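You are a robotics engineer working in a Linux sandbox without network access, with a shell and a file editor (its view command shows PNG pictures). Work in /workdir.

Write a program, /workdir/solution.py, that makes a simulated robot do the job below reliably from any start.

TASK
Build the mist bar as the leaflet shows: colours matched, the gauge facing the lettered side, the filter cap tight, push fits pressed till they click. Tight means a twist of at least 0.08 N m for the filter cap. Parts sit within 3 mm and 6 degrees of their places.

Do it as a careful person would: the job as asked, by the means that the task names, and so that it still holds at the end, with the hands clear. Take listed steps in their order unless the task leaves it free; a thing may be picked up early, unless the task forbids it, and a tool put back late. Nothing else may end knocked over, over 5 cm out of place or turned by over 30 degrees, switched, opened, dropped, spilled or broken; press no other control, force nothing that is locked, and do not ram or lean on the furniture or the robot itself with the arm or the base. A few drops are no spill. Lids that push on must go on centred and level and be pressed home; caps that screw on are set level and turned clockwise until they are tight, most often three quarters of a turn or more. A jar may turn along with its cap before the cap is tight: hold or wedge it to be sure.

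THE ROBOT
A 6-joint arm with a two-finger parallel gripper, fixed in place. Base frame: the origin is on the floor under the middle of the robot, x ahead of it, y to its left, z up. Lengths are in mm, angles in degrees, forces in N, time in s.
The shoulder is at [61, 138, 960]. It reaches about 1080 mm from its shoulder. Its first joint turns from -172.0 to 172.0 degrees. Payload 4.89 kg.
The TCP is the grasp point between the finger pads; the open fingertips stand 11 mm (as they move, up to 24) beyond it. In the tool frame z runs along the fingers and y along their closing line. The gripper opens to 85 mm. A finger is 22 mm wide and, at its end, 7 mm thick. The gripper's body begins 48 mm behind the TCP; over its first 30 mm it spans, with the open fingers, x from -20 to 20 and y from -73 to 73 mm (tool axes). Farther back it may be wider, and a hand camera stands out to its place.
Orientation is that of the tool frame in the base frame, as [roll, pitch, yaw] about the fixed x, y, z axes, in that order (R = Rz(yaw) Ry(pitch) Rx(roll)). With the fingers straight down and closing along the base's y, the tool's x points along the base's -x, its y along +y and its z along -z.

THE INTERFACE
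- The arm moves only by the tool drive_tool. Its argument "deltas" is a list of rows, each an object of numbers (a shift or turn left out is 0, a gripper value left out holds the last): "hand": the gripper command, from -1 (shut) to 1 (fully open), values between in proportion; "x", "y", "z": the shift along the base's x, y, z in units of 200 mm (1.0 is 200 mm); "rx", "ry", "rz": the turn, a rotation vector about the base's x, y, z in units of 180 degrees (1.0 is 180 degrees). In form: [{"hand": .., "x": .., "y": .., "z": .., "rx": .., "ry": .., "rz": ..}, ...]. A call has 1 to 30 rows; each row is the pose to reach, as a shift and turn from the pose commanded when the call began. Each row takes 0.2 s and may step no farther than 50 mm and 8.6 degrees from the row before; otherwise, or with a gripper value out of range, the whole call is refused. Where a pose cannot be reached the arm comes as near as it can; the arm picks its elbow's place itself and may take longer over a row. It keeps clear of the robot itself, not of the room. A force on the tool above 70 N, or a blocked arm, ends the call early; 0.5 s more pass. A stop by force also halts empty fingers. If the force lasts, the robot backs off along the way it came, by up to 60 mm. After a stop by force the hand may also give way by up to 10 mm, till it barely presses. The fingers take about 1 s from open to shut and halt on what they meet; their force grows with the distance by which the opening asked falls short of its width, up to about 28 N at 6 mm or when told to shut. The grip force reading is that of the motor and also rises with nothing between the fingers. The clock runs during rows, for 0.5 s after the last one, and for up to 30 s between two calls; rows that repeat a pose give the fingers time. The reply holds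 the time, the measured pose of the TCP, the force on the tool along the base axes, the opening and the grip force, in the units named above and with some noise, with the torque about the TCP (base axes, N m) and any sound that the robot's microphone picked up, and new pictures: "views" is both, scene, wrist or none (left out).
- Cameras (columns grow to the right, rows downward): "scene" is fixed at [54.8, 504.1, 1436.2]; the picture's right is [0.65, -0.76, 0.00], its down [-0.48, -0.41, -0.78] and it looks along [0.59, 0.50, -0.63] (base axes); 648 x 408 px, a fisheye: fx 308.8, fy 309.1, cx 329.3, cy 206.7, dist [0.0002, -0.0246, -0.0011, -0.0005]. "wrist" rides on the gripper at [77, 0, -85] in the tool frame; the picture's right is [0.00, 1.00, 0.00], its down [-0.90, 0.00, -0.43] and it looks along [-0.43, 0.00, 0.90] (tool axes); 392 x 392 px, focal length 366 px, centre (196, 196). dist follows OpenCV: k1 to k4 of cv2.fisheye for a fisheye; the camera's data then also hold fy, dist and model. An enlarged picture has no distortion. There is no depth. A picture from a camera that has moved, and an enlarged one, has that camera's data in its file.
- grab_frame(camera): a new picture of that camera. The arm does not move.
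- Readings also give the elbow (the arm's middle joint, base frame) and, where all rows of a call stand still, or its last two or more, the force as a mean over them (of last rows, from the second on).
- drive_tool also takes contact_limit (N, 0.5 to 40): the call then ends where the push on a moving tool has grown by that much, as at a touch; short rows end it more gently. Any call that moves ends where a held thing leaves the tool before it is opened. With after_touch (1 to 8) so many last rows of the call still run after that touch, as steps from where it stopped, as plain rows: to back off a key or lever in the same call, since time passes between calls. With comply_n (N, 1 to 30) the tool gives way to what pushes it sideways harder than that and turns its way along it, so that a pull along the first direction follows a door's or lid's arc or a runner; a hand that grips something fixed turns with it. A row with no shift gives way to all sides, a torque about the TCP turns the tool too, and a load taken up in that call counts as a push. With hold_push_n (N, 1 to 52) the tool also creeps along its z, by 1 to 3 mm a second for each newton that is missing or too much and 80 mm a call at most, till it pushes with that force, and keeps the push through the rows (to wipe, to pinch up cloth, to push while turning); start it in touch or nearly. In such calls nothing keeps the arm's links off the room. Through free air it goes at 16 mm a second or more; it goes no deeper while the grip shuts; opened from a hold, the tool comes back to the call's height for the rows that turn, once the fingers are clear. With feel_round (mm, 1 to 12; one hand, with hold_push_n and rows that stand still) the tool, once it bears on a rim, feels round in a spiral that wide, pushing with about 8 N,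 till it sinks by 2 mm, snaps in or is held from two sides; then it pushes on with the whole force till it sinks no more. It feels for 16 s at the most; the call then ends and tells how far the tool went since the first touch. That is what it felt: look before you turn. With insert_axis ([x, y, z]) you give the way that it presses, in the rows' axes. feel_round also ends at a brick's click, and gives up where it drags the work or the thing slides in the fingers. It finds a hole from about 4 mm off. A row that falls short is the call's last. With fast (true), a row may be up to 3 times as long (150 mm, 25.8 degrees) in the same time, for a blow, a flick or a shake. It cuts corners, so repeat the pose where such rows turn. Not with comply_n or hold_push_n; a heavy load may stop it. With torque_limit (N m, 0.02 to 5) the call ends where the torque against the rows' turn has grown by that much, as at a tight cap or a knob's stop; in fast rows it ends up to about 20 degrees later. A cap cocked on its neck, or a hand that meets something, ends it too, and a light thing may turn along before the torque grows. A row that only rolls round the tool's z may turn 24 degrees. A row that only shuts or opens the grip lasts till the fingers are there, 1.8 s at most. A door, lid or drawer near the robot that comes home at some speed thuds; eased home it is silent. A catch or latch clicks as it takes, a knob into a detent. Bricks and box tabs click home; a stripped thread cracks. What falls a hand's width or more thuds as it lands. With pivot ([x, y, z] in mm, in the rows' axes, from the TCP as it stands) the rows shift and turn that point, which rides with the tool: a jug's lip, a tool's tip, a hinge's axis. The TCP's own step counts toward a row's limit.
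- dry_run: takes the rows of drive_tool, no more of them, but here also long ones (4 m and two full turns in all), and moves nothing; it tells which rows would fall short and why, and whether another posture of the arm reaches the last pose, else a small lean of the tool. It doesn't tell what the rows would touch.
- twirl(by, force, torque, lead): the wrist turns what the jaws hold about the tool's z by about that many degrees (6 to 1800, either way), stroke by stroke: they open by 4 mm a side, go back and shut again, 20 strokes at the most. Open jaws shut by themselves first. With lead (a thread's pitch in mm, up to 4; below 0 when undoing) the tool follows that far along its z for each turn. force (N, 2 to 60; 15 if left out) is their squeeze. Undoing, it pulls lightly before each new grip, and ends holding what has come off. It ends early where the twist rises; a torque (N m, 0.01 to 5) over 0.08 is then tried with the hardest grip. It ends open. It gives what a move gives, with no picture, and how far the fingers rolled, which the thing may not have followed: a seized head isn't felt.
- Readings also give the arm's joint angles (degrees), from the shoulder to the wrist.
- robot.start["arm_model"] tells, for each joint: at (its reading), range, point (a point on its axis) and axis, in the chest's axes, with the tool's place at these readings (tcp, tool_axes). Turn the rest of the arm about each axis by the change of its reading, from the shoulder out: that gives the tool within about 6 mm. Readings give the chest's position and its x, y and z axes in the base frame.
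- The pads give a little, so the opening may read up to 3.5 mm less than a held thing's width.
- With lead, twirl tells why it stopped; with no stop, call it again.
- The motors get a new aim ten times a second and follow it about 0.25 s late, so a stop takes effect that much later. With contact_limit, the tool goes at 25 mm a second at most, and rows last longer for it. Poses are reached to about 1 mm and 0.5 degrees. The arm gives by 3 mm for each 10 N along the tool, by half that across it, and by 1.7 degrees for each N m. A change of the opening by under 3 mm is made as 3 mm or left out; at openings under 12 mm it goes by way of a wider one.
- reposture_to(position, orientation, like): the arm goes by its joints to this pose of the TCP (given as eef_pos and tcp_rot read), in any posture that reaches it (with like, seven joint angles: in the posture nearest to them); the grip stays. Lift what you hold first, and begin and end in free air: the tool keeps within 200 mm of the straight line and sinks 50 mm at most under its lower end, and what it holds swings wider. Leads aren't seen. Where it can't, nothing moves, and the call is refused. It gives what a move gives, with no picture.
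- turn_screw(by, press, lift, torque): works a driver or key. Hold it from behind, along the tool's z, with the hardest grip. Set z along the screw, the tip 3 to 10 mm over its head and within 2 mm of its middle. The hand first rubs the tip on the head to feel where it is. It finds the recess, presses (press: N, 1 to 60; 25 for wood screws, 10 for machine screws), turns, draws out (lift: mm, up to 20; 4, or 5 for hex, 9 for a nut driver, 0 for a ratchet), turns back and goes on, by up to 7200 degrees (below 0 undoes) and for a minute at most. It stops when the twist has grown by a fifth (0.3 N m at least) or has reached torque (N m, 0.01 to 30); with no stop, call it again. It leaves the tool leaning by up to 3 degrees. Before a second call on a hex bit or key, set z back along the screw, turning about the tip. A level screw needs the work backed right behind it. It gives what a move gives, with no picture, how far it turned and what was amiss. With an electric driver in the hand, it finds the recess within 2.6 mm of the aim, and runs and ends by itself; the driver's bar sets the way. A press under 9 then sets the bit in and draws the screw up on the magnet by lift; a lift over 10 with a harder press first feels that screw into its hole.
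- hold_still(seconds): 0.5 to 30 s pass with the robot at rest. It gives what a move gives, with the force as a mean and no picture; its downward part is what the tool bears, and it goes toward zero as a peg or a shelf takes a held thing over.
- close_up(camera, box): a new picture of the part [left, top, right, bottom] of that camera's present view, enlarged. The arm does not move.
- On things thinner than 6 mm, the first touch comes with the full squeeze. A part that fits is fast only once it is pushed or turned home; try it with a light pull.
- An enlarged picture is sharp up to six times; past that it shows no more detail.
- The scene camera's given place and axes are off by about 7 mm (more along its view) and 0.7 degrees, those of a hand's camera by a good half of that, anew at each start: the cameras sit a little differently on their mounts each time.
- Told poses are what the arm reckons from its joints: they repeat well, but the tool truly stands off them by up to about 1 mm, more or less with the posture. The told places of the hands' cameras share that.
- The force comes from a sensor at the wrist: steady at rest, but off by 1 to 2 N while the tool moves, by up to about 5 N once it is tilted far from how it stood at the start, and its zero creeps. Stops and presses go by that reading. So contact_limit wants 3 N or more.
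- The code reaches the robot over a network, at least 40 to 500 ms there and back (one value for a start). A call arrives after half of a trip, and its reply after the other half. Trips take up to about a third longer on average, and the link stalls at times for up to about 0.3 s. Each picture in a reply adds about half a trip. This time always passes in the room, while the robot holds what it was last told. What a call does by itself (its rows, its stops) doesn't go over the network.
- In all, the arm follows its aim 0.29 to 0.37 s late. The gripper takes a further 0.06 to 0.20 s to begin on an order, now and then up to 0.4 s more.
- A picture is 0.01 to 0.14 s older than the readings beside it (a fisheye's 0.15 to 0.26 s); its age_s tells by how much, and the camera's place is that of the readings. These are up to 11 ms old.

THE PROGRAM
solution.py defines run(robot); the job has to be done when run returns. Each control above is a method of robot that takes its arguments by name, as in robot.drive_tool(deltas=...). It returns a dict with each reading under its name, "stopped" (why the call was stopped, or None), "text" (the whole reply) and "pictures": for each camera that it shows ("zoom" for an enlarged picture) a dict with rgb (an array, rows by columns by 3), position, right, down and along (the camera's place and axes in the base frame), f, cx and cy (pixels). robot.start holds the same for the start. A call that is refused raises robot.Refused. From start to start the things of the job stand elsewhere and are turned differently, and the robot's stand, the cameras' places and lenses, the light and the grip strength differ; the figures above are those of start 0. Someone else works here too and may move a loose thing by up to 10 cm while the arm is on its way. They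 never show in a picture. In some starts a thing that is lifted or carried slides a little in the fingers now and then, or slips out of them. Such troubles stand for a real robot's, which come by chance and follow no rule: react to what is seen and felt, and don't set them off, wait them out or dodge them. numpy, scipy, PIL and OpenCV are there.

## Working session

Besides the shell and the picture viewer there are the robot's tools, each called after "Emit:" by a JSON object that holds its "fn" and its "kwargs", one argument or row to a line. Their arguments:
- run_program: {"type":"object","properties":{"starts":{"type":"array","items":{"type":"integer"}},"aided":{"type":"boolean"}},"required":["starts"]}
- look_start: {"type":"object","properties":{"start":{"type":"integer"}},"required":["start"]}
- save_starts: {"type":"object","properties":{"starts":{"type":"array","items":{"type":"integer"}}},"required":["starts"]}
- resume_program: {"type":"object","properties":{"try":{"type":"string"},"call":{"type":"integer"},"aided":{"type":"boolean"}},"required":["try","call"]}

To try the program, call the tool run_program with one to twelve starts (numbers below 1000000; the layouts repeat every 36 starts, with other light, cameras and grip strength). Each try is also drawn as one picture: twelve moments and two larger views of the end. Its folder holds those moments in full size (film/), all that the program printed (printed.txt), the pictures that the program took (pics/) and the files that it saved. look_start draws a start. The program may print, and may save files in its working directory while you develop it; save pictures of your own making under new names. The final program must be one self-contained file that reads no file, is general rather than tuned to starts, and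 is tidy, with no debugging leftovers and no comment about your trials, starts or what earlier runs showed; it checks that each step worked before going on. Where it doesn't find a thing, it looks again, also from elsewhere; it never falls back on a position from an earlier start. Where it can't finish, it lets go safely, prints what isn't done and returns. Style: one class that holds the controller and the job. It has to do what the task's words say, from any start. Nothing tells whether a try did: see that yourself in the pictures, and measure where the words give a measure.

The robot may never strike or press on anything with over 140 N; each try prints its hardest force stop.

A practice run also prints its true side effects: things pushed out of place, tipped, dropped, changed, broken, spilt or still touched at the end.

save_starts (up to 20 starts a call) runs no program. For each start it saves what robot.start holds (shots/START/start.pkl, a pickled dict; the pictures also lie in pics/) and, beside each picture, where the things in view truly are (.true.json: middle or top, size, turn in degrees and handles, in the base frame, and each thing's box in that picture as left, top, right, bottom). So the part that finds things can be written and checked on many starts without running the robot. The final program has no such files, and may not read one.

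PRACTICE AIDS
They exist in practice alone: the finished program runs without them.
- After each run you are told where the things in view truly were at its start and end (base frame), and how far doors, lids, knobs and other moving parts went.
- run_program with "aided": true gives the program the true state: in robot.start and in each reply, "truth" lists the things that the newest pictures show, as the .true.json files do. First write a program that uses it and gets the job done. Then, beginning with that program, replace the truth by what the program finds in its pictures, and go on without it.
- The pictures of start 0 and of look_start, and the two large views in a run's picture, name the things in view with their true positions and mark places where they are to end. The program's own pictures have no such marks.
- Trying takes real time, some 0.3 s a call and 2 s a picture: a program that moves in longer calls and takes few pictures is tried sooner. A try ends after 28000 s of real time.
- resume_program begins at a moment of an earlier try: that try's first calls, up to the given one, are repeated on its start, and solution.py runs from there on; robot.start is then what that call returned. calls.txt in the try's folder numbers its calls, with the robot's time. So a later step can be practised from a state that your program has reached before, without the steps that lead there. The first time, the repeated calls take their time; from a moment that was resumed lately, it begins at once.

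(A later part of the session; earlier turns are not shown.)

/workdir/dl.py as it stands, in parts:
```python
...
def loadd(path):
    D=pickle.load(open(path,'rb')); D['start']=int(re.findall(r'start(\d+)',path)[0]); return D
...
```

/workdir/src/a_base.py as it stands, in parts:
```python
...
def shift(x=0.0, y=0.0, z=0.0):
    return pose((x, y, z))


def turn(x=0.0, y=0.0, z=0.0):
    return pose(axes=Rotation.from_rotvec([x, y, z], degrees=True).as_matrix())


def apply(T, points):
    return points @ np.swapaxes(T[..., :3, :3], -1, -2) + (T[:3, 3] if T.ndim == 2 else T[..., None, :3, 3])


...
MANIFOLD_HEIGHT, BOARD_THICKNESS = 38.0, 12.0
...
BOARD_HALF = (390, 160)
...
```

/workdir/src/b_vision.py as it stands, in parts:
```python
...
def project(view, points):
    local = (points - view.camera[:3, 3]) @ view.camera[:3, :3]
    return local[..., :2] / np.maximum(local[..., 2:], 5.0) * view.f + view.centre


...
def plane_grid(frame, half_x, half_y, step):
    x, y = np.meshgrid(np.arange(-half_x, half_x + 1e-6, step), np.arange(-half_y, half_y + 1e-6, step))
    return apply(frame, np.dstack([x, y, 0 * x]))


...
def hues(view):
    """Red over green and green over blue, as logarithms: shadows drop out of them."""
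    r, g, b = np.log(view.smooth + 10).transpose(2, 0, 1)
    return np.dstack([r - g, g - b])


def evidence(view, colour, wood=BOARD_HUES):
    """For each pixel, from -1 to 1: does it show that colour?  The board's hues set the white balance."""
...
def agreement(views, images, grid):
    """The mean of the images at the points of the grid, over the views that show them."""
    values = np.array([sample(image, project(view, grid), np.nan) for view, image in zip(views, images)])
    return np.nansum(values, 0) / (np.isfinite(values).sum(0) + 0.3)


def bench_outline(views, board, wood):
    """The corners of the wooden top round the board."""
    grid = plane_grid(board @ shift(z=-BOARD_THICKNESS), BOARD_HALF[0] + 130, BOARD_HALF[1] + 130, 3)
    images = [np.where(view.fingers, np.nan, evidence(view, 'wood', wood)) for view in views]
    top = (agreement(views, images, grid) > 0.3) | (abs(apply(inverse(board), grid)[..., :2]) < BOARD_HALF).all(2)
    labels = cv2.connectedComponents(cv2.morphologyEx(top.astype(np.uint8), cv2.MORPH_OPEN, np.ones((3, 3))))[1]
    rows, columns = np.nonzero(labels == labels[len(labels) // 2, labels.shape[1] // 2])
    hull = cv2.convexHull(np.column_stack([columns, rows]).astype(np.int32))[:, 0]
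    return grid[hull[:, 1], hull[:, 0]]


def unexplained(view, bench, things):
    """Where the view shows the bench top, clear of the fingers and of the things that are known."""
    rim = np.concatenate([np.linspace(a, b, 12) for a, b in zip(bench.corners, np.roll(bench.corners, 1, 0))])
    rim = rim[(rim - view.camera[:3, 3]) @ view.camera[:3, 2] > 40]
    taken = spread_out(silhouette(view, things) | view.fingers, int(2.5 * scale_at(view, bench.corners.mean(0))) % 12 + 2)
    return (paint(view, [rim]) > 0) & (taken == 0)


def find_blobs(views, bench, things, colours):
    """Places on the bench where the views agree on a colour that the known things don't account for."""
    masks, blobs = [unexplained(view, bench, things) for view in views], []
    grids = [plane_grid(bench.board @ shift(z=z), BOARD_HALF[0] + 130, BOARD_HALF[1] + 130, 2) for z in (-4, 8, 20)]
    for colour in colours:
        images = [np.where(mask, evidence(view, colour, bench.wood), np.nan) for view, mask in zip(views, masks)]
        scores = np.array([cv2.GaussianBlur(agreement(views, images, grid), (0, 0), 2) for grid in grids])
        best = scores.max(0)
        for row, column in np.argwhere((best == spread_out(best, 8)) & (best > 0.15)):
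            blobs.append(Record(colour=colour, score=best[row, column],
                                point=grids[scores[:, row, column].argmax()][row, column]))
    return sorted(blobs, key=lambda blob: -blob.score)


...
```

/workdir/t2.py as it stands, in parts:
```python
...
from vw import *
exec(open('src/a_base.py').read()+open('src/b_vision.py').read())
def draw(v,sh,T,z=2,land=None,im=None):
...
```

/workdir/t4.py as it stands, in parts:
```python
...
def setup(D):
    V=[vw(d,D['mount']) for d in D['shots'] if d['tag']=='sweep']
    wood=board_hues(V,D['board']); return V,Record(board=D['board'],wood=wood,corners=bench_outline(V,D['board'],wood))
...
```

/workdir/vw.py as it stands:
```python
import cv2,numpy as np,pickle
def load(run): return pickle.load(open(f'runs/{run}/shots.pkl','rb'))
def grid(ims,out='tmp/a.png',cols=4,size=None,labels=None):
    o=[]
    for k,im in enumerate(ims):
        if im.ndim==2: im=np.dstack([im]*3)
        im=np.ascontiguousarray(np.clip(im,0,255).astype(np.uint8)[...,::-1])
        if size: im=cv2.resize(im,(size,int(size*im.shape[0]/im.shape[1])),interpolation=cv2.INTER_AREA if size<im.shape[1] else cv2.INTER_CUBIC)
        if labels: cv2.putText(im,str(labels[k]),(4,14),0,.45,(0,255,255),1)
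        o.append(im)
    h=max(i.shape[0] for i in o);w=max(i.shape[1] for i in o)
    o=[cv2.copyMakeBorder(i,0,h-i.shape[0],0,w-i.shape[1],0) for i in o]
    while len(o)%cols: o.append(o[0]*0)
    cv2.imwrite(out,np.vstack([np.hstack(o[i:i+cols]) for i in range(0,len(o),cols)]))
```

```bash
cd /workdir; cat src/c_job.py src/dev_data.py; cat dl.py t4.py
```

```text
# ---------------------------------------------------------------- the controller and the job

BENCH_HEIGHTS = (720, 745, 770, 795, 820)
SEARCH_BEARINGS = (40, 15, 65, -10, 90, -35, 115, -60)


class MistBarBuilder:
    def __init__(self, robot):
        self.robot, self.reply = robot, robot.start
        self.opening, self.mount = FULL_GAP, np.eye(4)
        self.board = self.manifold = self.held = None
        self.loose, self.mounted, self.maps = {}, [], {}
        self.clicked = False

    # ------------------------------------------------------------ moving

    def note(self, reply):
        self.reply = reply
        self.clicked |= any(line.startswith('heard') and ('snap' in line or 'click' in line)
                            for line in reply['text'].splitlines())
        return reply

    def tool(self):
        return pose(self.reply['eef_pos'], Rotation.from_euler('xyz', self.reply['tcp_rot'], degrees=True).as_matrix())

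    def drive(self, path, **options):
        """Runs through the poses, reckoned from where the tool is.  False if something stopped it."""
        origin = self.tool()
        for first in range(0, len(path), 30):
            rows = [dict(zip(('x', 'y', 'z', 'rx', 'ry', 'rz'),
                             map(float, [*(T[:3, 3] - origin[:3, 3]) / 200, *rotation_between(origin, T) / 180])),
                         hand=float(2 * self.opening / FULL_GAP - 1)) for T in path[first:first + 30]]
            reply = self.note(self.robot.drive_tool(deltas=rows, **options))
            if reply['stopped'] or 'out of reach' in reply['text']:
                return False
            origin = path[first + len(rows) - 1]
        return True

    def move(self, goal, step=25.0, **options):
        return self.drive(straight(self.tool(), goal, step) + [goal], **options)

    def set_opening(self, gap):
        self.opening = min(gap, FULL_GAP)
        self.drive([self.tool()] * 2)

    def things(self, without=()):
        return [(MANIFOLD, self.manifold)]

    def land(self, without=()):
        things = self.things(without)
        key = b''.join(T.tobytes() for _, T in things) + self.board.tobytes()
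        if key not in self.maps:
            self.maps = dict(list(self.maps.items())[-2:])
            self.maps[key] = terrain(self.board, things)
        return self.maps[key]

    def cloud(self):
        return hand_points(self.reply['finger_gap'])

    def travel(self, goal):
        """Goes up, over and down to the goal, no higher than the things on the way call for."""
        start, step = self.tool(), 42.0 if self.held is None else 25.0
        z = max(start[2, 3], goal[2, 3])
        path = swing(start, goal, z, step)
        if self.board is not None:
            land = self.land()
            for _ in range(2):
                z += max(0, 15 - headroom(land, 'wide', path, self.cloud()).min(), -arm_headroom(land, path).min())
                path = swing(start, goal, z, step)
        marks = [start, path[0], *path, path[-1], goal, goal]
        return self.drive([T for a, b in zip(marks, marks[1:]) for T in straight(a, b, 1.15 * step)])

    # ------------------------------------------------------------ looking

    def picture(self, point=None, radius=None):
        """The wrist camera's view, or an enlargement of what lies within the radius of the point."""
        if point is None:
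            picture = self.robot.grab_frame(camera='wrist')['pictures']['wrist']
        else:
            lens = self.robot.start['pictures']['wrist']
            whole = Record(camera=self.tool() @ CAMERA @ self.mount, f=lens['f'], centre=np.array([lens['cx'], lens['cy']]))
            size = len(lens['rgb'])
            half = np.clip(radius * scale_at(whole, point), size / 12, size / 2)
            centre = np.clip(project(whole, point), half, size - half)
            box = [float(edge) for edge in np.round([*centre - half, *centre + half], 2)]
            picture = self.robot.close_up(camera='wrist', box=box)['pictures']['zoom']
        return make_view(picture, self.mount, self.reply['finger_gap'])

    def viewpoints(self, point, distance, leans):
        """Free tool poses from which the camera looks at the point, and the wrist roll of each."""
        options = list(product(range(-150, 151, 15), leans))
        poses = np.array([turn(z=azimuth(point)) @ turn(y=-out) @ turn(x=side) @ turn(z=180 + roll) @ DOWN
                          for roll, (out, side) in options])
        cameras = poses @ CAMERA
        poses[:, :3, 3] = point - distance * cameras[:, :3, 2] - cameras[:, :3, 3]
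        land, cloud = self.land(), self.cloud()
        free = (reachable(poses) & (headroom(land, 'wide', poses, cloud) > 25) & (arm_headroom(land, poses) > 0)
                & (apply(poses, cloud)[..., 2].min(1) > self.board[2, 3] + 90))
        return poses[free], np.array([roll for roll, _ in options])[free]

    def lookouts(self, point, distance, count, slant=30):
        """Poses for `count` steep and open views of the point, from well different directions."""
        poses, rolls = self.viewpoints(point, distance, list(product((-20, 0, 15, 30, 45), (-15, 0, 15))))
        if not len(poses):
            return self.lookouts(point, distance + 40, count) if distance < 600 else []
        sight, land = (poses @ CAMERA)[:, :3, 2], self.land(list(self.loose))
        around = point + 12 * np.r_[np.eye(3), -np.eye(3)[:2]]
        hidden = np.array([out_of_sight(land, around, point - distance * s).mean() for s in sight])
        cost = (np.maximum(angle(sight, -UP) - slant, 0) / 15 + angle(poses[:, :3, 2], -UP) / 60 + abs(rolls) / 200
                + 3 * hidden)
        apart = 4 * np.maximum(1 - angle(sight[:, None], sight) / 45, 0)
        if count == 1:
            return [poses[cost.argmin()]]
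        pair = np.unravel_index((cost[:, None] + cost + apart).argmin(), apart.shape)
        return sorted(poses[list(pair)], key=lambda T: length(rotation_between(self.tool(), T)))

    def overview(self, bearing):
        self.travel(shift(*polar(bearing, 530, 1230)) @ turn(z=bearing + 180) @ DOWN @ turn(y=5))
        return self.picture()

    def find_bench(self):
        """Finds the manifold from high up, then the board under it."""
        for bearing in SEARCH_BEARINGS:
            view = self.overview(bearing)
            spot = spot_manifold(view, BENCH_HEIGHTS)
            if spot.score > 0.8:
                found = fit([view], MANIFOLD, spot.pose, (5, 5, 15, 0.01, 0.01, 3), (6, 4, 3, 2, 2))
                bearing = azimuth(found.pose[:3, 3])
                views = [view] + [self.overview(bearing + side) for side in (-22, 22)]
                board = spot_board(views, found.pose)
                if board.score > 0.7:
                    self.manifold, self.board = found.pose, board.pose
                    return True
        return False

    def calibrate(self):
        """Solves for the camera's seat on the hand and the manifold's pose from many views of the rings."""
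        middle = apply(self.manifold, RING_ROW.centre)
        poses, rolls = self.viewpoints(middle, 270, list(product((-25, 0, 25, 45), (-30, 0, 30))))
        keep = (angle((poses @ CAMERA)[:, :3, 2], -UP) < 55) & (abs(rolls) < 130)
        poses, rolls = poses[keep], rolls[keep]
        chosen = [np.argmin(abs(rolls) + angle(poses[:, :3, 2], -UP))]
        while len(chosen) < 9:
            likeness = np.einsum('aij,bij,j->ab', poses[:, :3, :3], poses[chosen, :3, :3], [1, 1, 4])
            chosen.append(likeness.max(1).argmin())
        views = []
        for k in sorted(chosen, key=lambda k: rolls[k]):
            self.travel(poses[k])
            views.append(self.picture(middle, 90))
        rough = fit(views, MANIFOLD, self.manifold, (6, 6, 12, 0.01, 0.01, 3), (10, 10, 7, 7, 5, 3), mount=np.eye(4))
        fine = fit(views, RING_ROW, rough.pose, (3, 3, 3, 0.01, 0.01, 2), (5, 4, 3, 2, 1, 1, 0.7), mount=rough.mount)
        if fine.quality < 0.5:
            return False
        self.manifold, self.mount = fine.pose, fine.mount
        self.board[2, 3] = self.manifold[2, 3] - MANIFOLD_HEIGHT
        return True

    def sweep(self):
        """Views that cover the board and the bench round it."""
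        views = []
        for x, y in [(x, -150) for x in (-345, -115, 115, 345)] + [(x, 90) for x in (345, 115, -115, -345)]:
            for T in self.lookouts(apply(self.board, np.array([x, y, 0])), 440, 1, slant=15):
                self.travel(T)
                views.append(self.picture())
        return views


import pickle, time, traceback
SHOTS=[]; TRUTH=[]; TAG=['']
def desc(T): return np.r_[T[:3,3],np.degrees(np.arctan2(T[1,0],T[0,0]))].round(1).tolist()
_mv=make_view
def make_view(picture,mount,gap):
    d={k:v for k,v in picture.items() if k!='rgb'}; d['png']=cv2.imencode('.png',np.asarray(picture['rgb']))[1]; d['gap']=gap; d['tag']=TAG[0]; SHOTS.append(d)
    return _mv(picture,mount,gap)
def seen(reply):
    for t in reply.get('truth') or []:
        if not any(u['name']==t['name'] and length(np.array(u['centre'])-t['centre'])<8 for u in TRUTH): TRUTH.append(t)
    if reply.get('stopped') or 'out of reach' in reply['text']: print('STOP',TAG[0],reply['text'][-300:])
    return reply
class Spy:
    def __init__(s,r): s.r=r; s.start=seen(r.start); s.Refused=r.Refused
    def __getattr__(s,n): return lambda **k: seen(getattr(s.r,n)(**k))
def run(robot):
    b=MistBarBuilder(Spy(robot)); m0=b0=None
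    try:
        TAG[0]='over'; ok=b.find_bench(); m0=b.manifold.copy(); b0=b.board.copy()
        TAG[0]='cal'; ok=b.calibrate(); print('cal',ok,desc(b.manifold),b.mount[:3,3].round(1),rotation_between(np.eye(4),b.mount).round(2),b.reply['clock'])
        TAG[0]='sweep'; V=b.sweep()
        g=fit(V,BOARD,b.board,(8,8,.01,.01,.01,2),(12,8,5,3,2,2),b.land()); b.board=g.pose
        print('board',desc(b.board),round(g.quality,2),[(t['centre'],t['yaw']) for t in TRUTH if 'board' in t['name']],b.reply['clock'])
        parts=[t for t in TRUTH if 'mist bar' not in t['name']]
        for k,t in enumerate(sorted(parts,key=lambda t:-azimuth(t['centre']))):
            P=np.array(t['centre'],float)
            for T in b.lookouts(P,250,2):
                TAG[0]=('part',t); b.travel(T); b.picture(P,55)
        print('parts',len(parts),len([t for t in TRUTH if 'mist bar' not in t['name']]),b.reply['clock'])
    except Exception: traceback.print_exc()
    pickle.dump(dict(shots=SHOTS,truth=TRUTH,mount=b.mount,manifold=b.manifold,board=b.board,m0=m0,b0=b0),open('data.pkl','wb'))
import pickle,glob,time,sys,os,re
from vw import grid
exec(''.join(open('/workdir/src/'+f).read() for f in ('a_base.py','b_vision.py','c_job.py')))
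def desc(T): return np.r_[T[:3,3],np.degrees(np.arctan2(T[1,0],T[0,0]))].round(1).tolist()
def loadd(path):
    D=pickle.load(open(path,'rb')); D['start']=int(re.findall(r'start(\d+)',path)[0]); return D
def vw(d,mount): 
    v=make_view(dict(d,rgb=cv2.imdecode(d['png'],1)),mount,d['gap']); v.tag=d['tag']; return v
def draw(v,sh,T,z=2,land=None,im=None,col=(0,255,255)):
    if im is None: im=cv2.resize(v.rgb,None,fx=z,fy=z,interpolation=cv2.INTER_CUBIC)
    for u in project(v,apply(T,sh.points[outline(v,sh,T,land)])): cv2.circle(im,tuple(((u+.5)*z*16-8).astype(int).tolist()),12,col,-1,cv2.LINE_AA,4)
    return im
exec(open('/workdir/dl.py').read())
NAMES={'filter cartridge':['filter cartridge'],'filter cap':['filter cap'],'valve wheel':['valve wheel'],'pressure gauge':['gauge'],'riser pipe':['red riser','yellow riser','blue riser'],'mist nozzle':['red nozzle','yellow nozzle','blue nozzle']}
def setup(D):
    V=[vw(d,D['mount']) for d in D['shots'] if d['tag']=='sweep']
    wood=board_hues(V,D['board']); return V,Record(board=D['board'],wood=wood,corners=bench_outline(V,D['board'],wood))
if __name__=='__main__':
  ims=[]
  for path in sorted(glob.glob('runs/01[23]_*/data.pkl')):
    D=loadd(path); t0=time.time(); V,bench=setup(D)
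    B=find_blobs(V,bench,[(MANIFOLD,D['manifold'])],['grey','green','red','yellow','blue'])
    T=[t for t in D['truth'] if t['name'] in NAMES]
    o=[]
    for b in B:
        t=min(T,key=lambda t:length((b.point-t['centre'])[:2])); d=length((b.point-t['centre'])[:2])
        o.append('%s:%.2f%s'%(b.colour[:3],b.score,'/%d'%d if d<25 else '!%s'%apply(inverse(D['board']),b.point)[:2].round().astype(int)))
    print(D['start'],'%.1fs'%(time.time()-t0),*o)
    g=plane_grid(D['board']@shift(z=-12),560,320,2)[::-1]
    im=np.dstack([agreement(V,[np.where(v.fingers,np.nan,v.rgb[...,c]) for v in V],g) for c in range(3)]).astype(np.uint8).copy()
    f=lambda P:((apply(inverse(D['board']),P)[...,:2]*(1,-1)+(560,320))/2).astype(np.int32)
    cv2.polylines(im,[f(bench.corners)],True,(0,255,255))
    for b in B: cv2.circle(im,f(b.point).tolist(),int(12*b.score)+2,(255,0,255))
    ims.append(im)
  grid(ims[:9],cols=3)
```

View /workdir/start0/pics/000_scene.png

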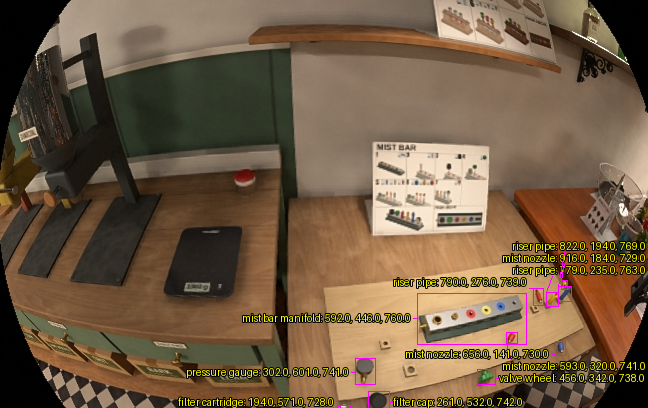

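```bash
cd /workdir; python t4.py; python - <<'E'
exec(open('/workdir/t4.py').read().split("if __name__")[0])
D=loadd('runs/012_start21/data.pkl')
for t in D['truth']: print(t)
E
```

```text
21 1.8s gre:0.93/9 gre:0.87/1 gre:0.87![-470  -96] blu:0.84/4 yel:0.84/1 red:0.82/1 gre:0.82![-456 -128] red:0.80/1 gre:0.74![-454 -224] gre:0.70![-456 -188] gre:0.70![-468  216] gre:0.70![-486  216] gre:0.69/0 gre:0.69![-500  -80] gre:0.67![-496 -188] gre:0.62/9 gre:0.61![ 148 -244] gre:0.56![-494  270] yel:0.53/3 yel:0.42/18 gre:0.38![  10 -244] gre:0.37![-492  238] gre:0.30![ 238 -246] gre:0.29![ -40 -246] gre:0.27![ 100 -246] gre:0.26![ 260 -244] gre:0.23![  42 -248] gre:0.21![470 206]
108 1.2s gre:0.89/5 gre:0.89/7 yel:0.86/2 red:0.84/3 gre:0.84/2 gre:0.82![-494  -42] blu:0.81/4 red:0.81/2 gre:0.74![-504 -130] gre:0.73/3 yel:0.71/1 gre:0.66![440 210] gre:0.56![438 162] gre:0.29![-504  252] gre:0.25![ 424 -154] gre:0.24/19 blu:0.19/1 gre:0.17![432  64] yel:0.17/14
109 1.0s gre:0.93/11 gre:0.87/1 yel:0.82/3 red:0.80/4 blu:0.76/1 gre:0.75![-494   18] red:0.70/2 gre:0.58![-498 -108] gre:0.58![ 130 -212] gre:0.55![-490 -146] gre:0.53/10 gre:0.53/1 yel:0.49/3 gre:0.46![ 316 -226] gre:0.36![ 284 -222] gre:0.36![-480  -44] gre:0.24![ -10 -208] gre:0.22/3
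111 1.0s gre:0.91/0 yel:0.88/1 gre:0.85/2 red:0.82/4 gre:0.82![228 276] gre:0.79![-470  -34] gre:0.79/6 red:0.77/1 gre:0.77![-484 -164] yel:0.76/1 blu:0.75/1 gre:0.68/0 yel:0.65/4 gre:0.65![ 144 -248] gre:0.62![  10 -238] gre:0.62![-494  -50] gre:0.59![ -44 -236] gre:0.52![-100 -232] blu:0.36/2 yel:0.29/16 gre:0.26![  78 -246] gre:0.25![ 202 -254] gre:0.24![476 136] gre:0.24![-452  270] gre:0.23![ 278 -260] gre:0.21![ 254 -256] gre:0.20![476 184] yel:0.18![-482  212]
113 1.0s gre:0.89/3 gre:0.87/12 yel:0.85/1 gre:0.84/6 red:0.83/3 blu:0.81/3 gre:0.81/15 red:0.78/3 gre:0.74/2 gre:0.63![-504  -48] yel:0.62/0 gre:0.53![418 150] gre:0.44![-512 -130] gre:0.40![412  26] blu:0.29/4
116 1.0s gre:0.91/12 gre:0.91/2 red:0.86/3 yel:0.84/1 gre:0.83/6 red:0.82/1 blu:0.82/3 gre:0.82![-466  -72] gre:0.79![ 142 -224] gre:0.73![-474 -176] yel:0.70/0 gre:0.70/2 gre:0.69![-486 -140] yel:0.69/2 gre:0.64![-486  242] gre:0.54![ 338 -226] gre:0.39![  88 -226] gre:0.22![  44 -228] gre:0.21![ -10 -230] gre:0.20![-178 -230] gre:0.20![ 278 -224] gre:0.19![ 226 -224] gre:0.18![ -46 -228] yel:0.18/16 gre:0.17![-150 -232] gre:0.17![ -98 -232]
118 1.0s gre:0.91/11 gre:0.89/5 yel:0.88/3 red:0.84/5 gre:0.79/9 blu:0.79/2 red:0.77/1 gre:0.70/1 gre:0.66![-506 -122] gre:0.66![-506  -46] yel:0.65/0 gre:0.50![-504 -150] gre:0.44![424 -78] gre:0.38![-502  258] gre:0.30![428 -22] gre:0.30![426  14] gre:0.22![424 104] yel:0.17/0
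122 1.1s gre:0.91/9 red:0.88/5 yel:0.88/2 gre:0.87/1 blu:0.83/2 gre:0.82/6 red:0.82/4 gre:0.73![-498 -128] gre:0.72![-496  -50] gre:0.70![-490 -164] gre:0.65/3 yel:0.32/1 yel:0.25/16 gre:0.25![ 150 -224] gre:0.20![ 334 -226] gre:0.19![446 146] yel:0.18![-486  250]
123 1.0s gre:0.93/1 gre:0.86/6 gre:0.83![-460  -52] red:0.82/2 red:0.82/3 blu:0.80/4 gre:0.80/10 yel:0.79/0 gre:0.76![-492  -28] gre:0.75![-484 -120] gre:0.74![-466 -156] gre:0.70/3 gre:0.61![ 146 -204] yel:0.52/2 gre:0.42![  16 -202] gre:0.37![ -42 -202] gre:0.33/2 gre:0.27![ 288 -208] gre:0.24![  94 -204] gre:0.23![-482  262] yel:0.18/13
130 1.3s gre:0.91/10 gre:0.87/2 gre:0.86![-480  -48] yel:0.85/3 red:0.85/1 gre:0.81/7 blu:0.80/3 gre:0.80/0 red:0.80/3 gre:0.77![-472 -142] gre:0.62![ 146 -218] yel:0.51/2 gre:0.49![ 338 -220] gre:0.46![  16 -216] yel:0.38/18 gre:0.38![ 272 -220] gre:0.38![  86 -218] gre:0.37![ 302 -220] yel:0.35/1 blu:0.33/1 gre:0.33![ -36 -218] gre:0.30![ 220 -220]
132 1.1s gre:0.85/12 gre:0.85![-468  -60] red:0.83/2 gre:0.83/0 blu:0.82/2 yel:0.79/1 red:0.78/4 gre:0.77![-476 -136] gre:0.77/2 gre:0.75/1 yel:0.71/1 yel:0.34/2 gre:0.30![464 144] gre:0.17![ 460 -116] yel:0.15/13
138 1.1s gre:0.91/13 gre:0.91/2 red:0.87/3 yel:0.86/4 gre:0.85/2 gre:0.80![ 144 -220] yel:0.79/8 gre:0.78![-458  -72] red:0.77/3 blu:0.71/2 gre:0.64![   2 -218] gre:0.60![-464 -128] gre:0.60/5 gre:0.57![-478  -38] yel:0.51/1 gre:0.47![ -48 -218] gre:0.46![ 330 -228] gre:0.35![-470  202] yel:0.33/12 gre:0.26![  86 -220] gre:0.22![-466  226] gre:0.21![ 274 -228] gre:0.21![-100 -218] gre:0.18/1 gre:0.17![-462  260] gre:0.15![-452  238]
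139 1.0s gre:0.88/3 blu:0.83/2 red:0.82/3 yel:0.82/2 gre:0.80/11 gre:0.78![-488  -86] red:0.78/4 gre:0.77/12 gre:0.76![-486 -116] gre:0.72![-482 -220] gre:0.70![-500 -192] gre:0.69/8 gre:0.66/12 gre:0.47![-494  240] yel:0.43/2 gre:0.40![ 450 -184] yel:0.27/9 yel:0.21/1
{'name': 'mist bar manifold', 'centre': [715.0, 558.0, 760.0], 'size': [321.0, 80.0, 56.0], 'yaw': -47.0, 'tilt': 0, 'foot_top_z': [732.0, 788.0]}
{'name': 'filter cartridge', 'centre': [426.0, 784.0, 754.0], 'size': [16.0, 16.0, 44.0], 'yaw': 16.0, 'tilt': 0, 'foot_top_z': [732.0, 776.0]}
{'name': 'riser pipe', 'centre': [859.0, 358.0, 739.0], 'size': [15.0, 15.0, 51.0], 'yaw': 36.0, 'tilt': 90, 'foot_top_z': [732.0, 747.0]}
{'name': 'mist nozzle', 'centre': [951.0, 536.0, 741.0], 'size': [19.0, 19.0, 26.0], 'yaw': 47.0, 'tilt': 90, 'foot_top_z': [732.0, 751.0]}
{'name': 'riser pipe', 'centre': [889.0, 337.0, 763.0], 'size': [15.0, 15.0, 63.0], 'yaw': -47.0, 'tilt': 0, 'foot_top_z': [732.0, 795.0]}
{'name': 'mist nozzle', 'centre': [599.0, 437.0, 729.0], 'size': [19.0, 19.0, 26.0], 'yaw': 174.0, 'tilt': 90, 'foot_top_z': [720.0, 739.0]}
{'name': 'riser pipe', 'centre': [930.0, 294.0, 769.0], 'size': [15.0, 15.0, 75.0], 'yaw': -47.0, 'tilt': 0, 'foot_top_z': [732.0, 807.0]}
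{'name': 'mist nozzle', 'centre': [805.0, 364.0, 741.0], 'size': [19.0, 19.0, 26.0], 'yaw': 113.0, 'tilt': 90, 'foot_top_z': [732.0, 751.0]}
{'name': 'filter cap', 'centre': [483.0, 603.0, 747.0], 'size': [36.0, 36.0, 31.0], 'yaw': -8.0, 'tilt': 0, 'foot_top_z': [732.0, 763.0]}
{'name': 'valve wheel', 'centre': [488.0, 744.0, 743.0], 'size': [38.0, 38.0, 22.0], 'yaw': 110.0, 'tilt': 0, 'foot_top_z': [732.0, 754.0]}
{'name': 'pressure gauge', 'centre': [585.0, 697.0, 741.0], 'size': [40.0, 18.0, 63.0], 'yaw': -110.0, 'tilt': 90, 'foot_top_z': [732.0, 750.0]}
{'name': 'mist bar board', 'centre': [726.0, 561.0, 732.0], 'size': [780.0, 320.0, 24.0], 'yaw': -47.0, 'tilt': 0, 'foot_top_z': [720.0, 744.0]}
{'name': 'mist bar leaflet', 'centre': [1040.0, 850.0, 853.0], 'size': [420.0, 193.0, 265.0], 'yaw': -46.0, 'tilt': 0, 'foot_top_z': [720.0, 985.0]}
{'name': 'saucers drawer', 'centre': [245.0, 1106.0, 735.0], 'handles': [[142.0, 1004.0, 743.0]], 'moves': 'slides', 'axis': [-0.71, -0.71, 0.0], 'now': 0.0, 'shut_open': [0.0, 270.0]}
```

View /workdir/tmp/a.png

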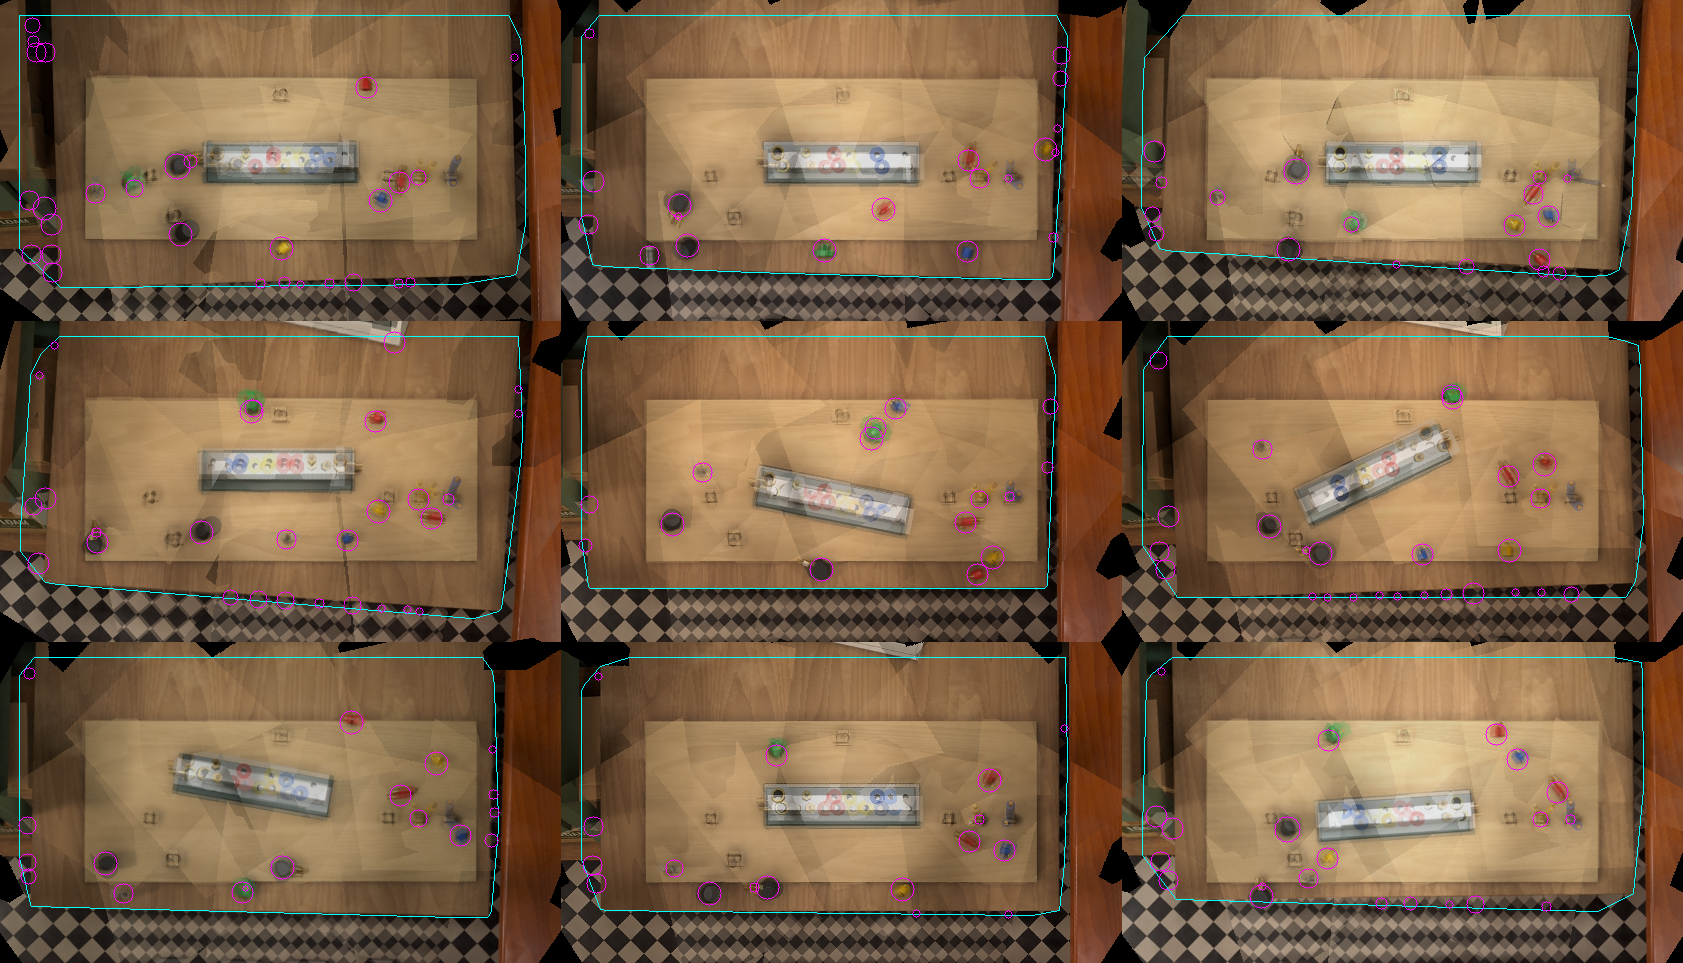

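```bash
cd /workdir; python - <<'E'
import re
s=open('src/b_vision.py').read()
a=s.index('def bench_outline'); b=s.index('def unexplained')
s=s[:a]+'''def bench_outline(views, board, wood):
    """The corners of the wooden top round the board: the rectangle in which the wood ends most sharply."""
    images = [np.where(view.fingers, np.nan, evidence(view, 'wood', wood)) for view in views]
    best, step, inner = Record(sharpness=-1.0), 2.0, 80
    for yaw in np.arange(-12, 12.1, 0.5):
        frame = board @ shift(z=-BOARD_THICKNESS) @ turn(z=yaw)
        reaches, sharpness = [], 0.0
        for side, (out, along) in enumerate([BOARD_HALF, BOARD_HALF[::-1]] * 2):
            strip = plane_grid(frame @ turn(z=90 * side) @ shift(x=out + 60), inner, along, step)
            profile = np.append(agreement(views, images, strip).mean(0), -np.ones(4))
            edge = np.argmax(profile < 0.7 * profile[:10].mean())
            reaches.append(out + 60 - inner + step * edge)
            sharpness += (profile[edge - 2] - profile[edge + 2]) * (edge < inner)
        if sharpness > best.sharpness:
            right, far, left, near = reaches
            corners = np.array([(right, far, 0), (-left, far, 0), (-left, -near, 0), (right, -near, 0)])
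            best = Record(sharpness=sharpness, corners=apply(frame, corners))
    return best.corners


'''+s[b:]
s=s.replace("for z in (-4, 8, 20)]","for z in (-4, 8, 20, 36, 52)]")
open('src/b_vision.py','w').write(s)
E
python t4.py
```

```text
21 3.4s gre:0.93/9 gre:0.87/1 blu:0.84/4 yel:0.84/1 red:0.82/1 red:0.80/1 gre:0.72/0 gre:0.62/9 yel:0.53/3 yel:0.41/18
108 3.0s gre:0.89/5 gre:0.89/7 yel:0.86/2 red:0.84/3 gre:0.84/2 blu:0.81/4 red:0.81/2 yel:0.75/1 gre:0.73/3 blu:0.38/1 yel:0.17/14
109 2.9s gre:0.93/11 gre:0.87/1 yel:0.82/3 red:0.80/4 blu:0.76/1 red:0.70/2 gre:0.65/0 gre:0.53/10 yel:0.52/4 gre:0.21/3
111 2.8s gre:0.91/0 yel:0.88/1 gre:0.87![226 280] gre:0.85/2 red:0.82/4 gre:0.79/6 yel:0.78/1 red:0.78/1 blu:0.75/1 gre:0.74/2 yel:0.65/4 gre:0.64![172 230] gre:0.54![-458 -212] blu:0.44/0 gre:0.40![-452  284] gre:0.36![-454  270] yel:0.29/16 gre:0.26![ 448 -216]
113 3.2s gre:0.89/3 gre:0.87/12 yel:0.85/1 gre:0.84/6 red:0.83/3 blu:0.81/3 gre:0.81/15 gre:0.81/0 red:0.78/3 yel:0.62/0 blu:0.36/1
116 3.2s gre:0.91/12 gre:0.91/2 red:0.86/3 yel:0.84/1 gre:0.83/6 red:0.82/1 blu:0.82/3 gre:0.76/1 yel:0.71/0 yel:0.69/2 gre:0.39![168 290] blu:0.20/1 yel:0.18/16
118 3.4s gre:0.91/11 gre:0.89/2 yel:0.88/3 red:0.84/5 gre:0.79/9 blu:0.79/2 red:0.77/1 gre:0.70/1 yel:0.69/0 yel:0.17/0 blu:0.15/1
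122 3.1s gre:0.91/9 red:0.88/5 yel:0.88/2 gre:0.87/1 blu:0.83/2 gre:0.82/6 red:0.82/4 gre:0.74![144 290] gre:0.72/0 yel:0.32/1 yel:0.25/16
123 3.0s gre:0.93/1 gre:0.83/4 red:0.82/2 red:0.82/3 blu:0.80/4 gre:0.80/10 yel:0.79/0 gre:0.72/2 yel:0.52/2 gre:0.33/2 yel:0.18/13
130 2.9s gre:0.91/10 gre:0.87/2 yel:0.85/3 red:0.85/1 gre:0.84/0 gre:0.81/7 blu:0.80/3 red:0.80/3 yel:0.51/2 blu:0.39/0 yel:0.38/18 yel:0.35/1
132 2.9s gre:0.85/12 red:0.83/2 gre:0.83/0 blu:0.82/2 yel:0.79/1 gre:0.78/1 red:0.78/4 gre:0.77/2 yel:0.71/1 yel:0.34/2 yel:0.15/13
138 3.7s gre:0.91/13 gre:0.91/2 red:0.87/3 yel:0.86/4 gre:0.85/2 yel:0.79/8 red:0.77/3 gre:0.75/3 blu:0.71/2 yel:0.51/1 yel:0.33/12 gre:0.18/1 blu:0.16/3
139 2.9s gre:0.88/3 blu:0.83/2 red:0.82/3 gre:0.80/11 red:0.78/4 gre:0.77/12 yel:0.72/0 gre:0.69/8 gre:0.66/12 yel:0.46/2 yel:0.27/9 blu:0.22/1 gre:0.22![ 430 -242] yel:0.21/1 gre:0.21![168 290] gre:0.20![-472 -212] gre:0.18![-472 -238]
```

View /workdir/tmp/a.png

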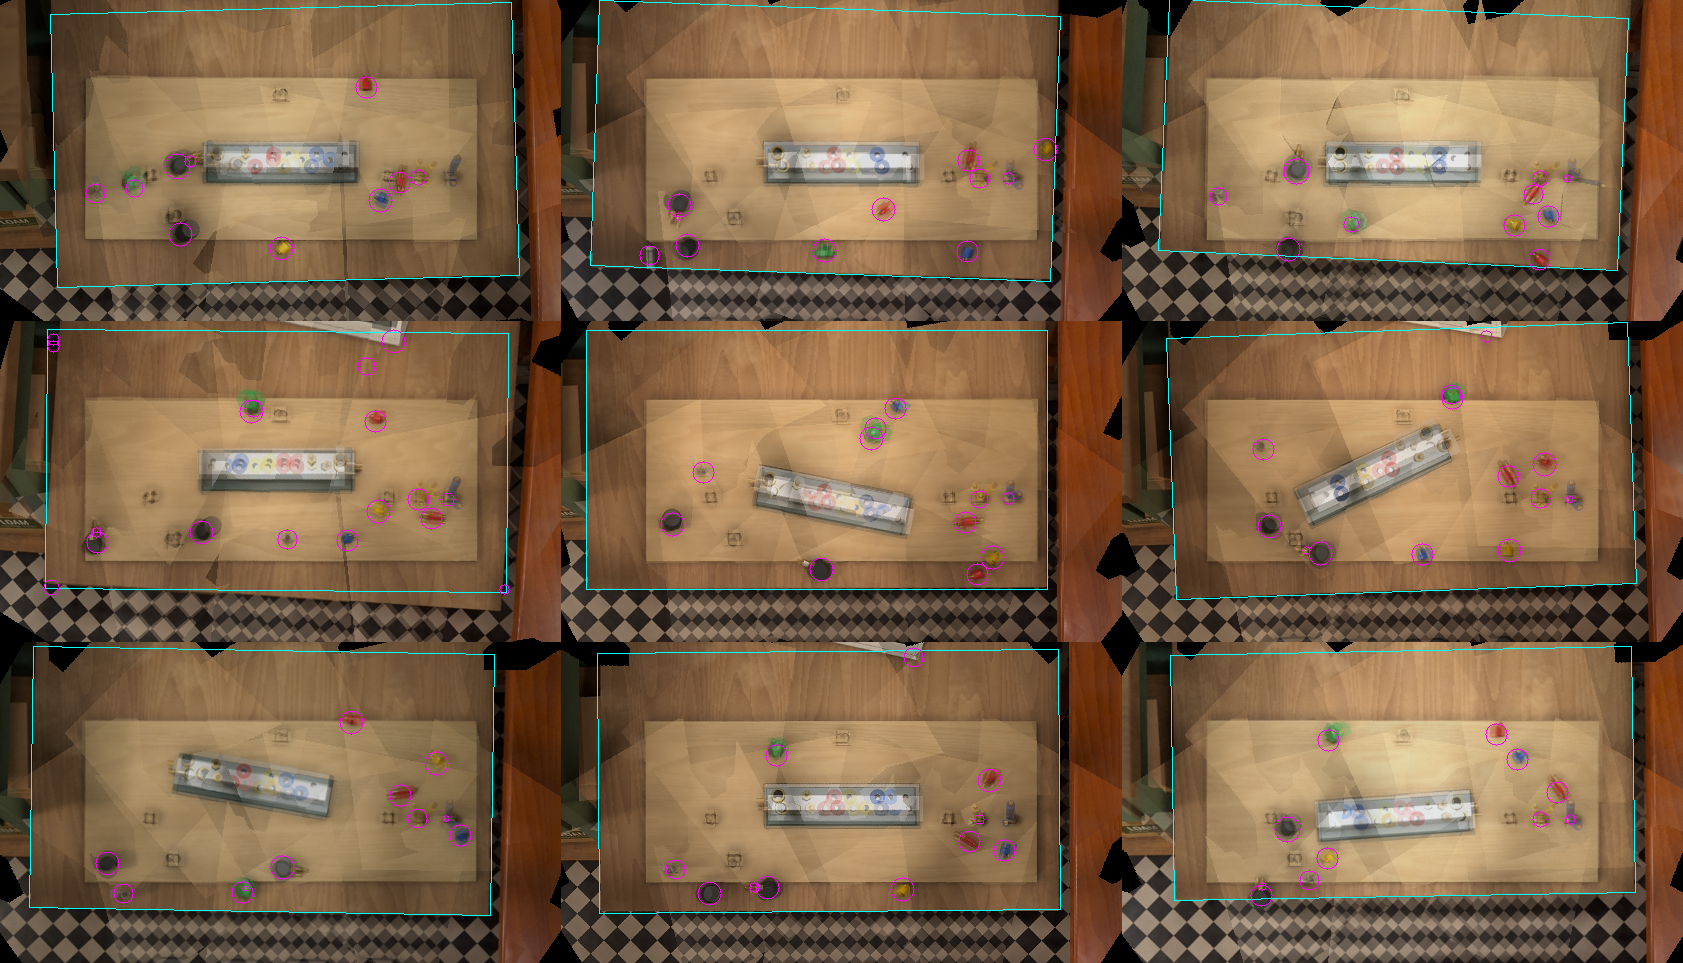

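```bash
cd /workdir; cat > t5.py <<'E'
exec(open('/workdir/t4.py').read().split("if __name__")[0])
ims=[]
for st in ('012_start21','013_start109','013_start122','013_start123','013_start132'):
    D=loadd('runs/%s/data.pkl'%st); V,bench=setup(D)
    t=[t for t in D['truth'] if t['name']=='riser pipe' and t['size'][2]==75][0]; P=np.array(t['centre'])
    for v in V:
        u=project(v,P)
        if (u>10).all() and (u<382).all():
            e=evidence(v,'blue',bench.wood); x,y=u.round().astype(int)
            pad=lambda a:cv2.copyMakeBorder(a,40,40,40,40,cv2.BORDER_CONSTANT)[y:y+80,x:x+80]
            ims.append(np.hstack([pad(v.rgb),np.dstack([pad(e)*127+128]*3)]).astype(np.uint8))
            print(st,v.smooth[y,x].round(),hues(v)[y,x].round(2),bench.wood.round(2),e[y,x])
grid([cv2.resize(i,None,fx=3,fy=3,interpolation=cv2.INTER_NEAREST) for i in ims],cols=3)
E
python t5.py; cat vw.py
```

```text
012_start21 [45. 37. 28.] [0.15 0.21] [0.17 0.32] -1.0
012_start21 [48. 56. 83.] [-0.13 -0.34] [0.17 0.32] 1.0
012_start21 [ 63.  72. 110.] [-0.12 -0.38] [0.17 0.32] 1.0
013_start109 [58. 46. 30.] [0.2  0.34] [0.17 0.3 ] -1.0
013_start109 [71. 72. 93.] [-0.01 -0.23] [0.17 0.3 ] -0.09417551
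013_start109 [ 82.  91. 139.] [-0.1  -0.38] [0.17 0.3 ] 1.0
013_start109 [57. 58. 71.] [-0.02 -0.18] [0.17 0.3 ] -0.43345785
013_start122 [71. 62. 53.] [0.12 0.12] [0.2  0.33] -1.0
013_start122 [57. 58. 76.] [-0.01 -0.24] [0.2  0.33] 0.24685635
013_start122 [79. 56. 37.] [0.3  0.35] [0.2  0.33] -1.0
013_start122 [138. 127. 118.] [0.07 0.07] [0.2  0.33] -1.0
013_start123 [43. 36. 29.] [0.13 0.16] [0.16 0.29] -1.0
013_start123 [71. 72. 98.] [-0.02 -0.28] [0.16 0.29] 0.1453837
013_start123 [ 87. 100. 154.] [-0.13 -0.4 ] [0.16 0.29] 1.0
013_start123 [55. 49. 41.] [0.11 0.14] [0.16 0.29] -1.0
013_start132 [53. 45. 39.] [0.13 0.12] [0.17 0.35] -1.0
013_start132 [ 64.  75. 117.] [-0.14 -0.4 ] [0.17 0.35] 1.0
013_start132 [ 89.  84. 102.] [ 0.04 -0.17] [0.17 0.35] -0.5896527
013_start132 [55. 44. 33.] [0.17 0.24] [0.17 0.35] -1.0
import cv2,numpy as np,pickle
def load(run): return pickle.load(open(f'runs/{run}/shots.pkl','rb'))
def grid(ims,out='tmp/a.png',cols=4,size=None,labels=None):
    o=[]
    for k,im in enumerate(ims):
        if im.ndim==2: im=np.dstack([im]*3)
        im=np.ascontiguousarray(np.clip(im,0,255).astype(np.uint8)[...,::-1])
        if size: im=cv2.resize(im,(size,int(size*im.shape[0]/im.shape[1])),interpolation=cv2.INTER_AREA if size<im.shape[1] else cv2.INTER_CUBIC)
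        if labels: cv2.putText(im,str(labels[k]),(4,14),0,.45,(0,255,255),1)
        o.append(im)
    h=max(i.shape[0] for i in o);w=max(i.shape[1] for i in o)
    o=[cv2.copyMakeBorder(i,0,h-i.shape[0],0,w-i.shape[1],0) for i in o]
    while len(o)%cols: o.append(o[0]*0)
    cv2.imwrite(out,np.vstack([np.hstack(o[i:i+cols]) for i in range(0,len(o),cols)]))
```

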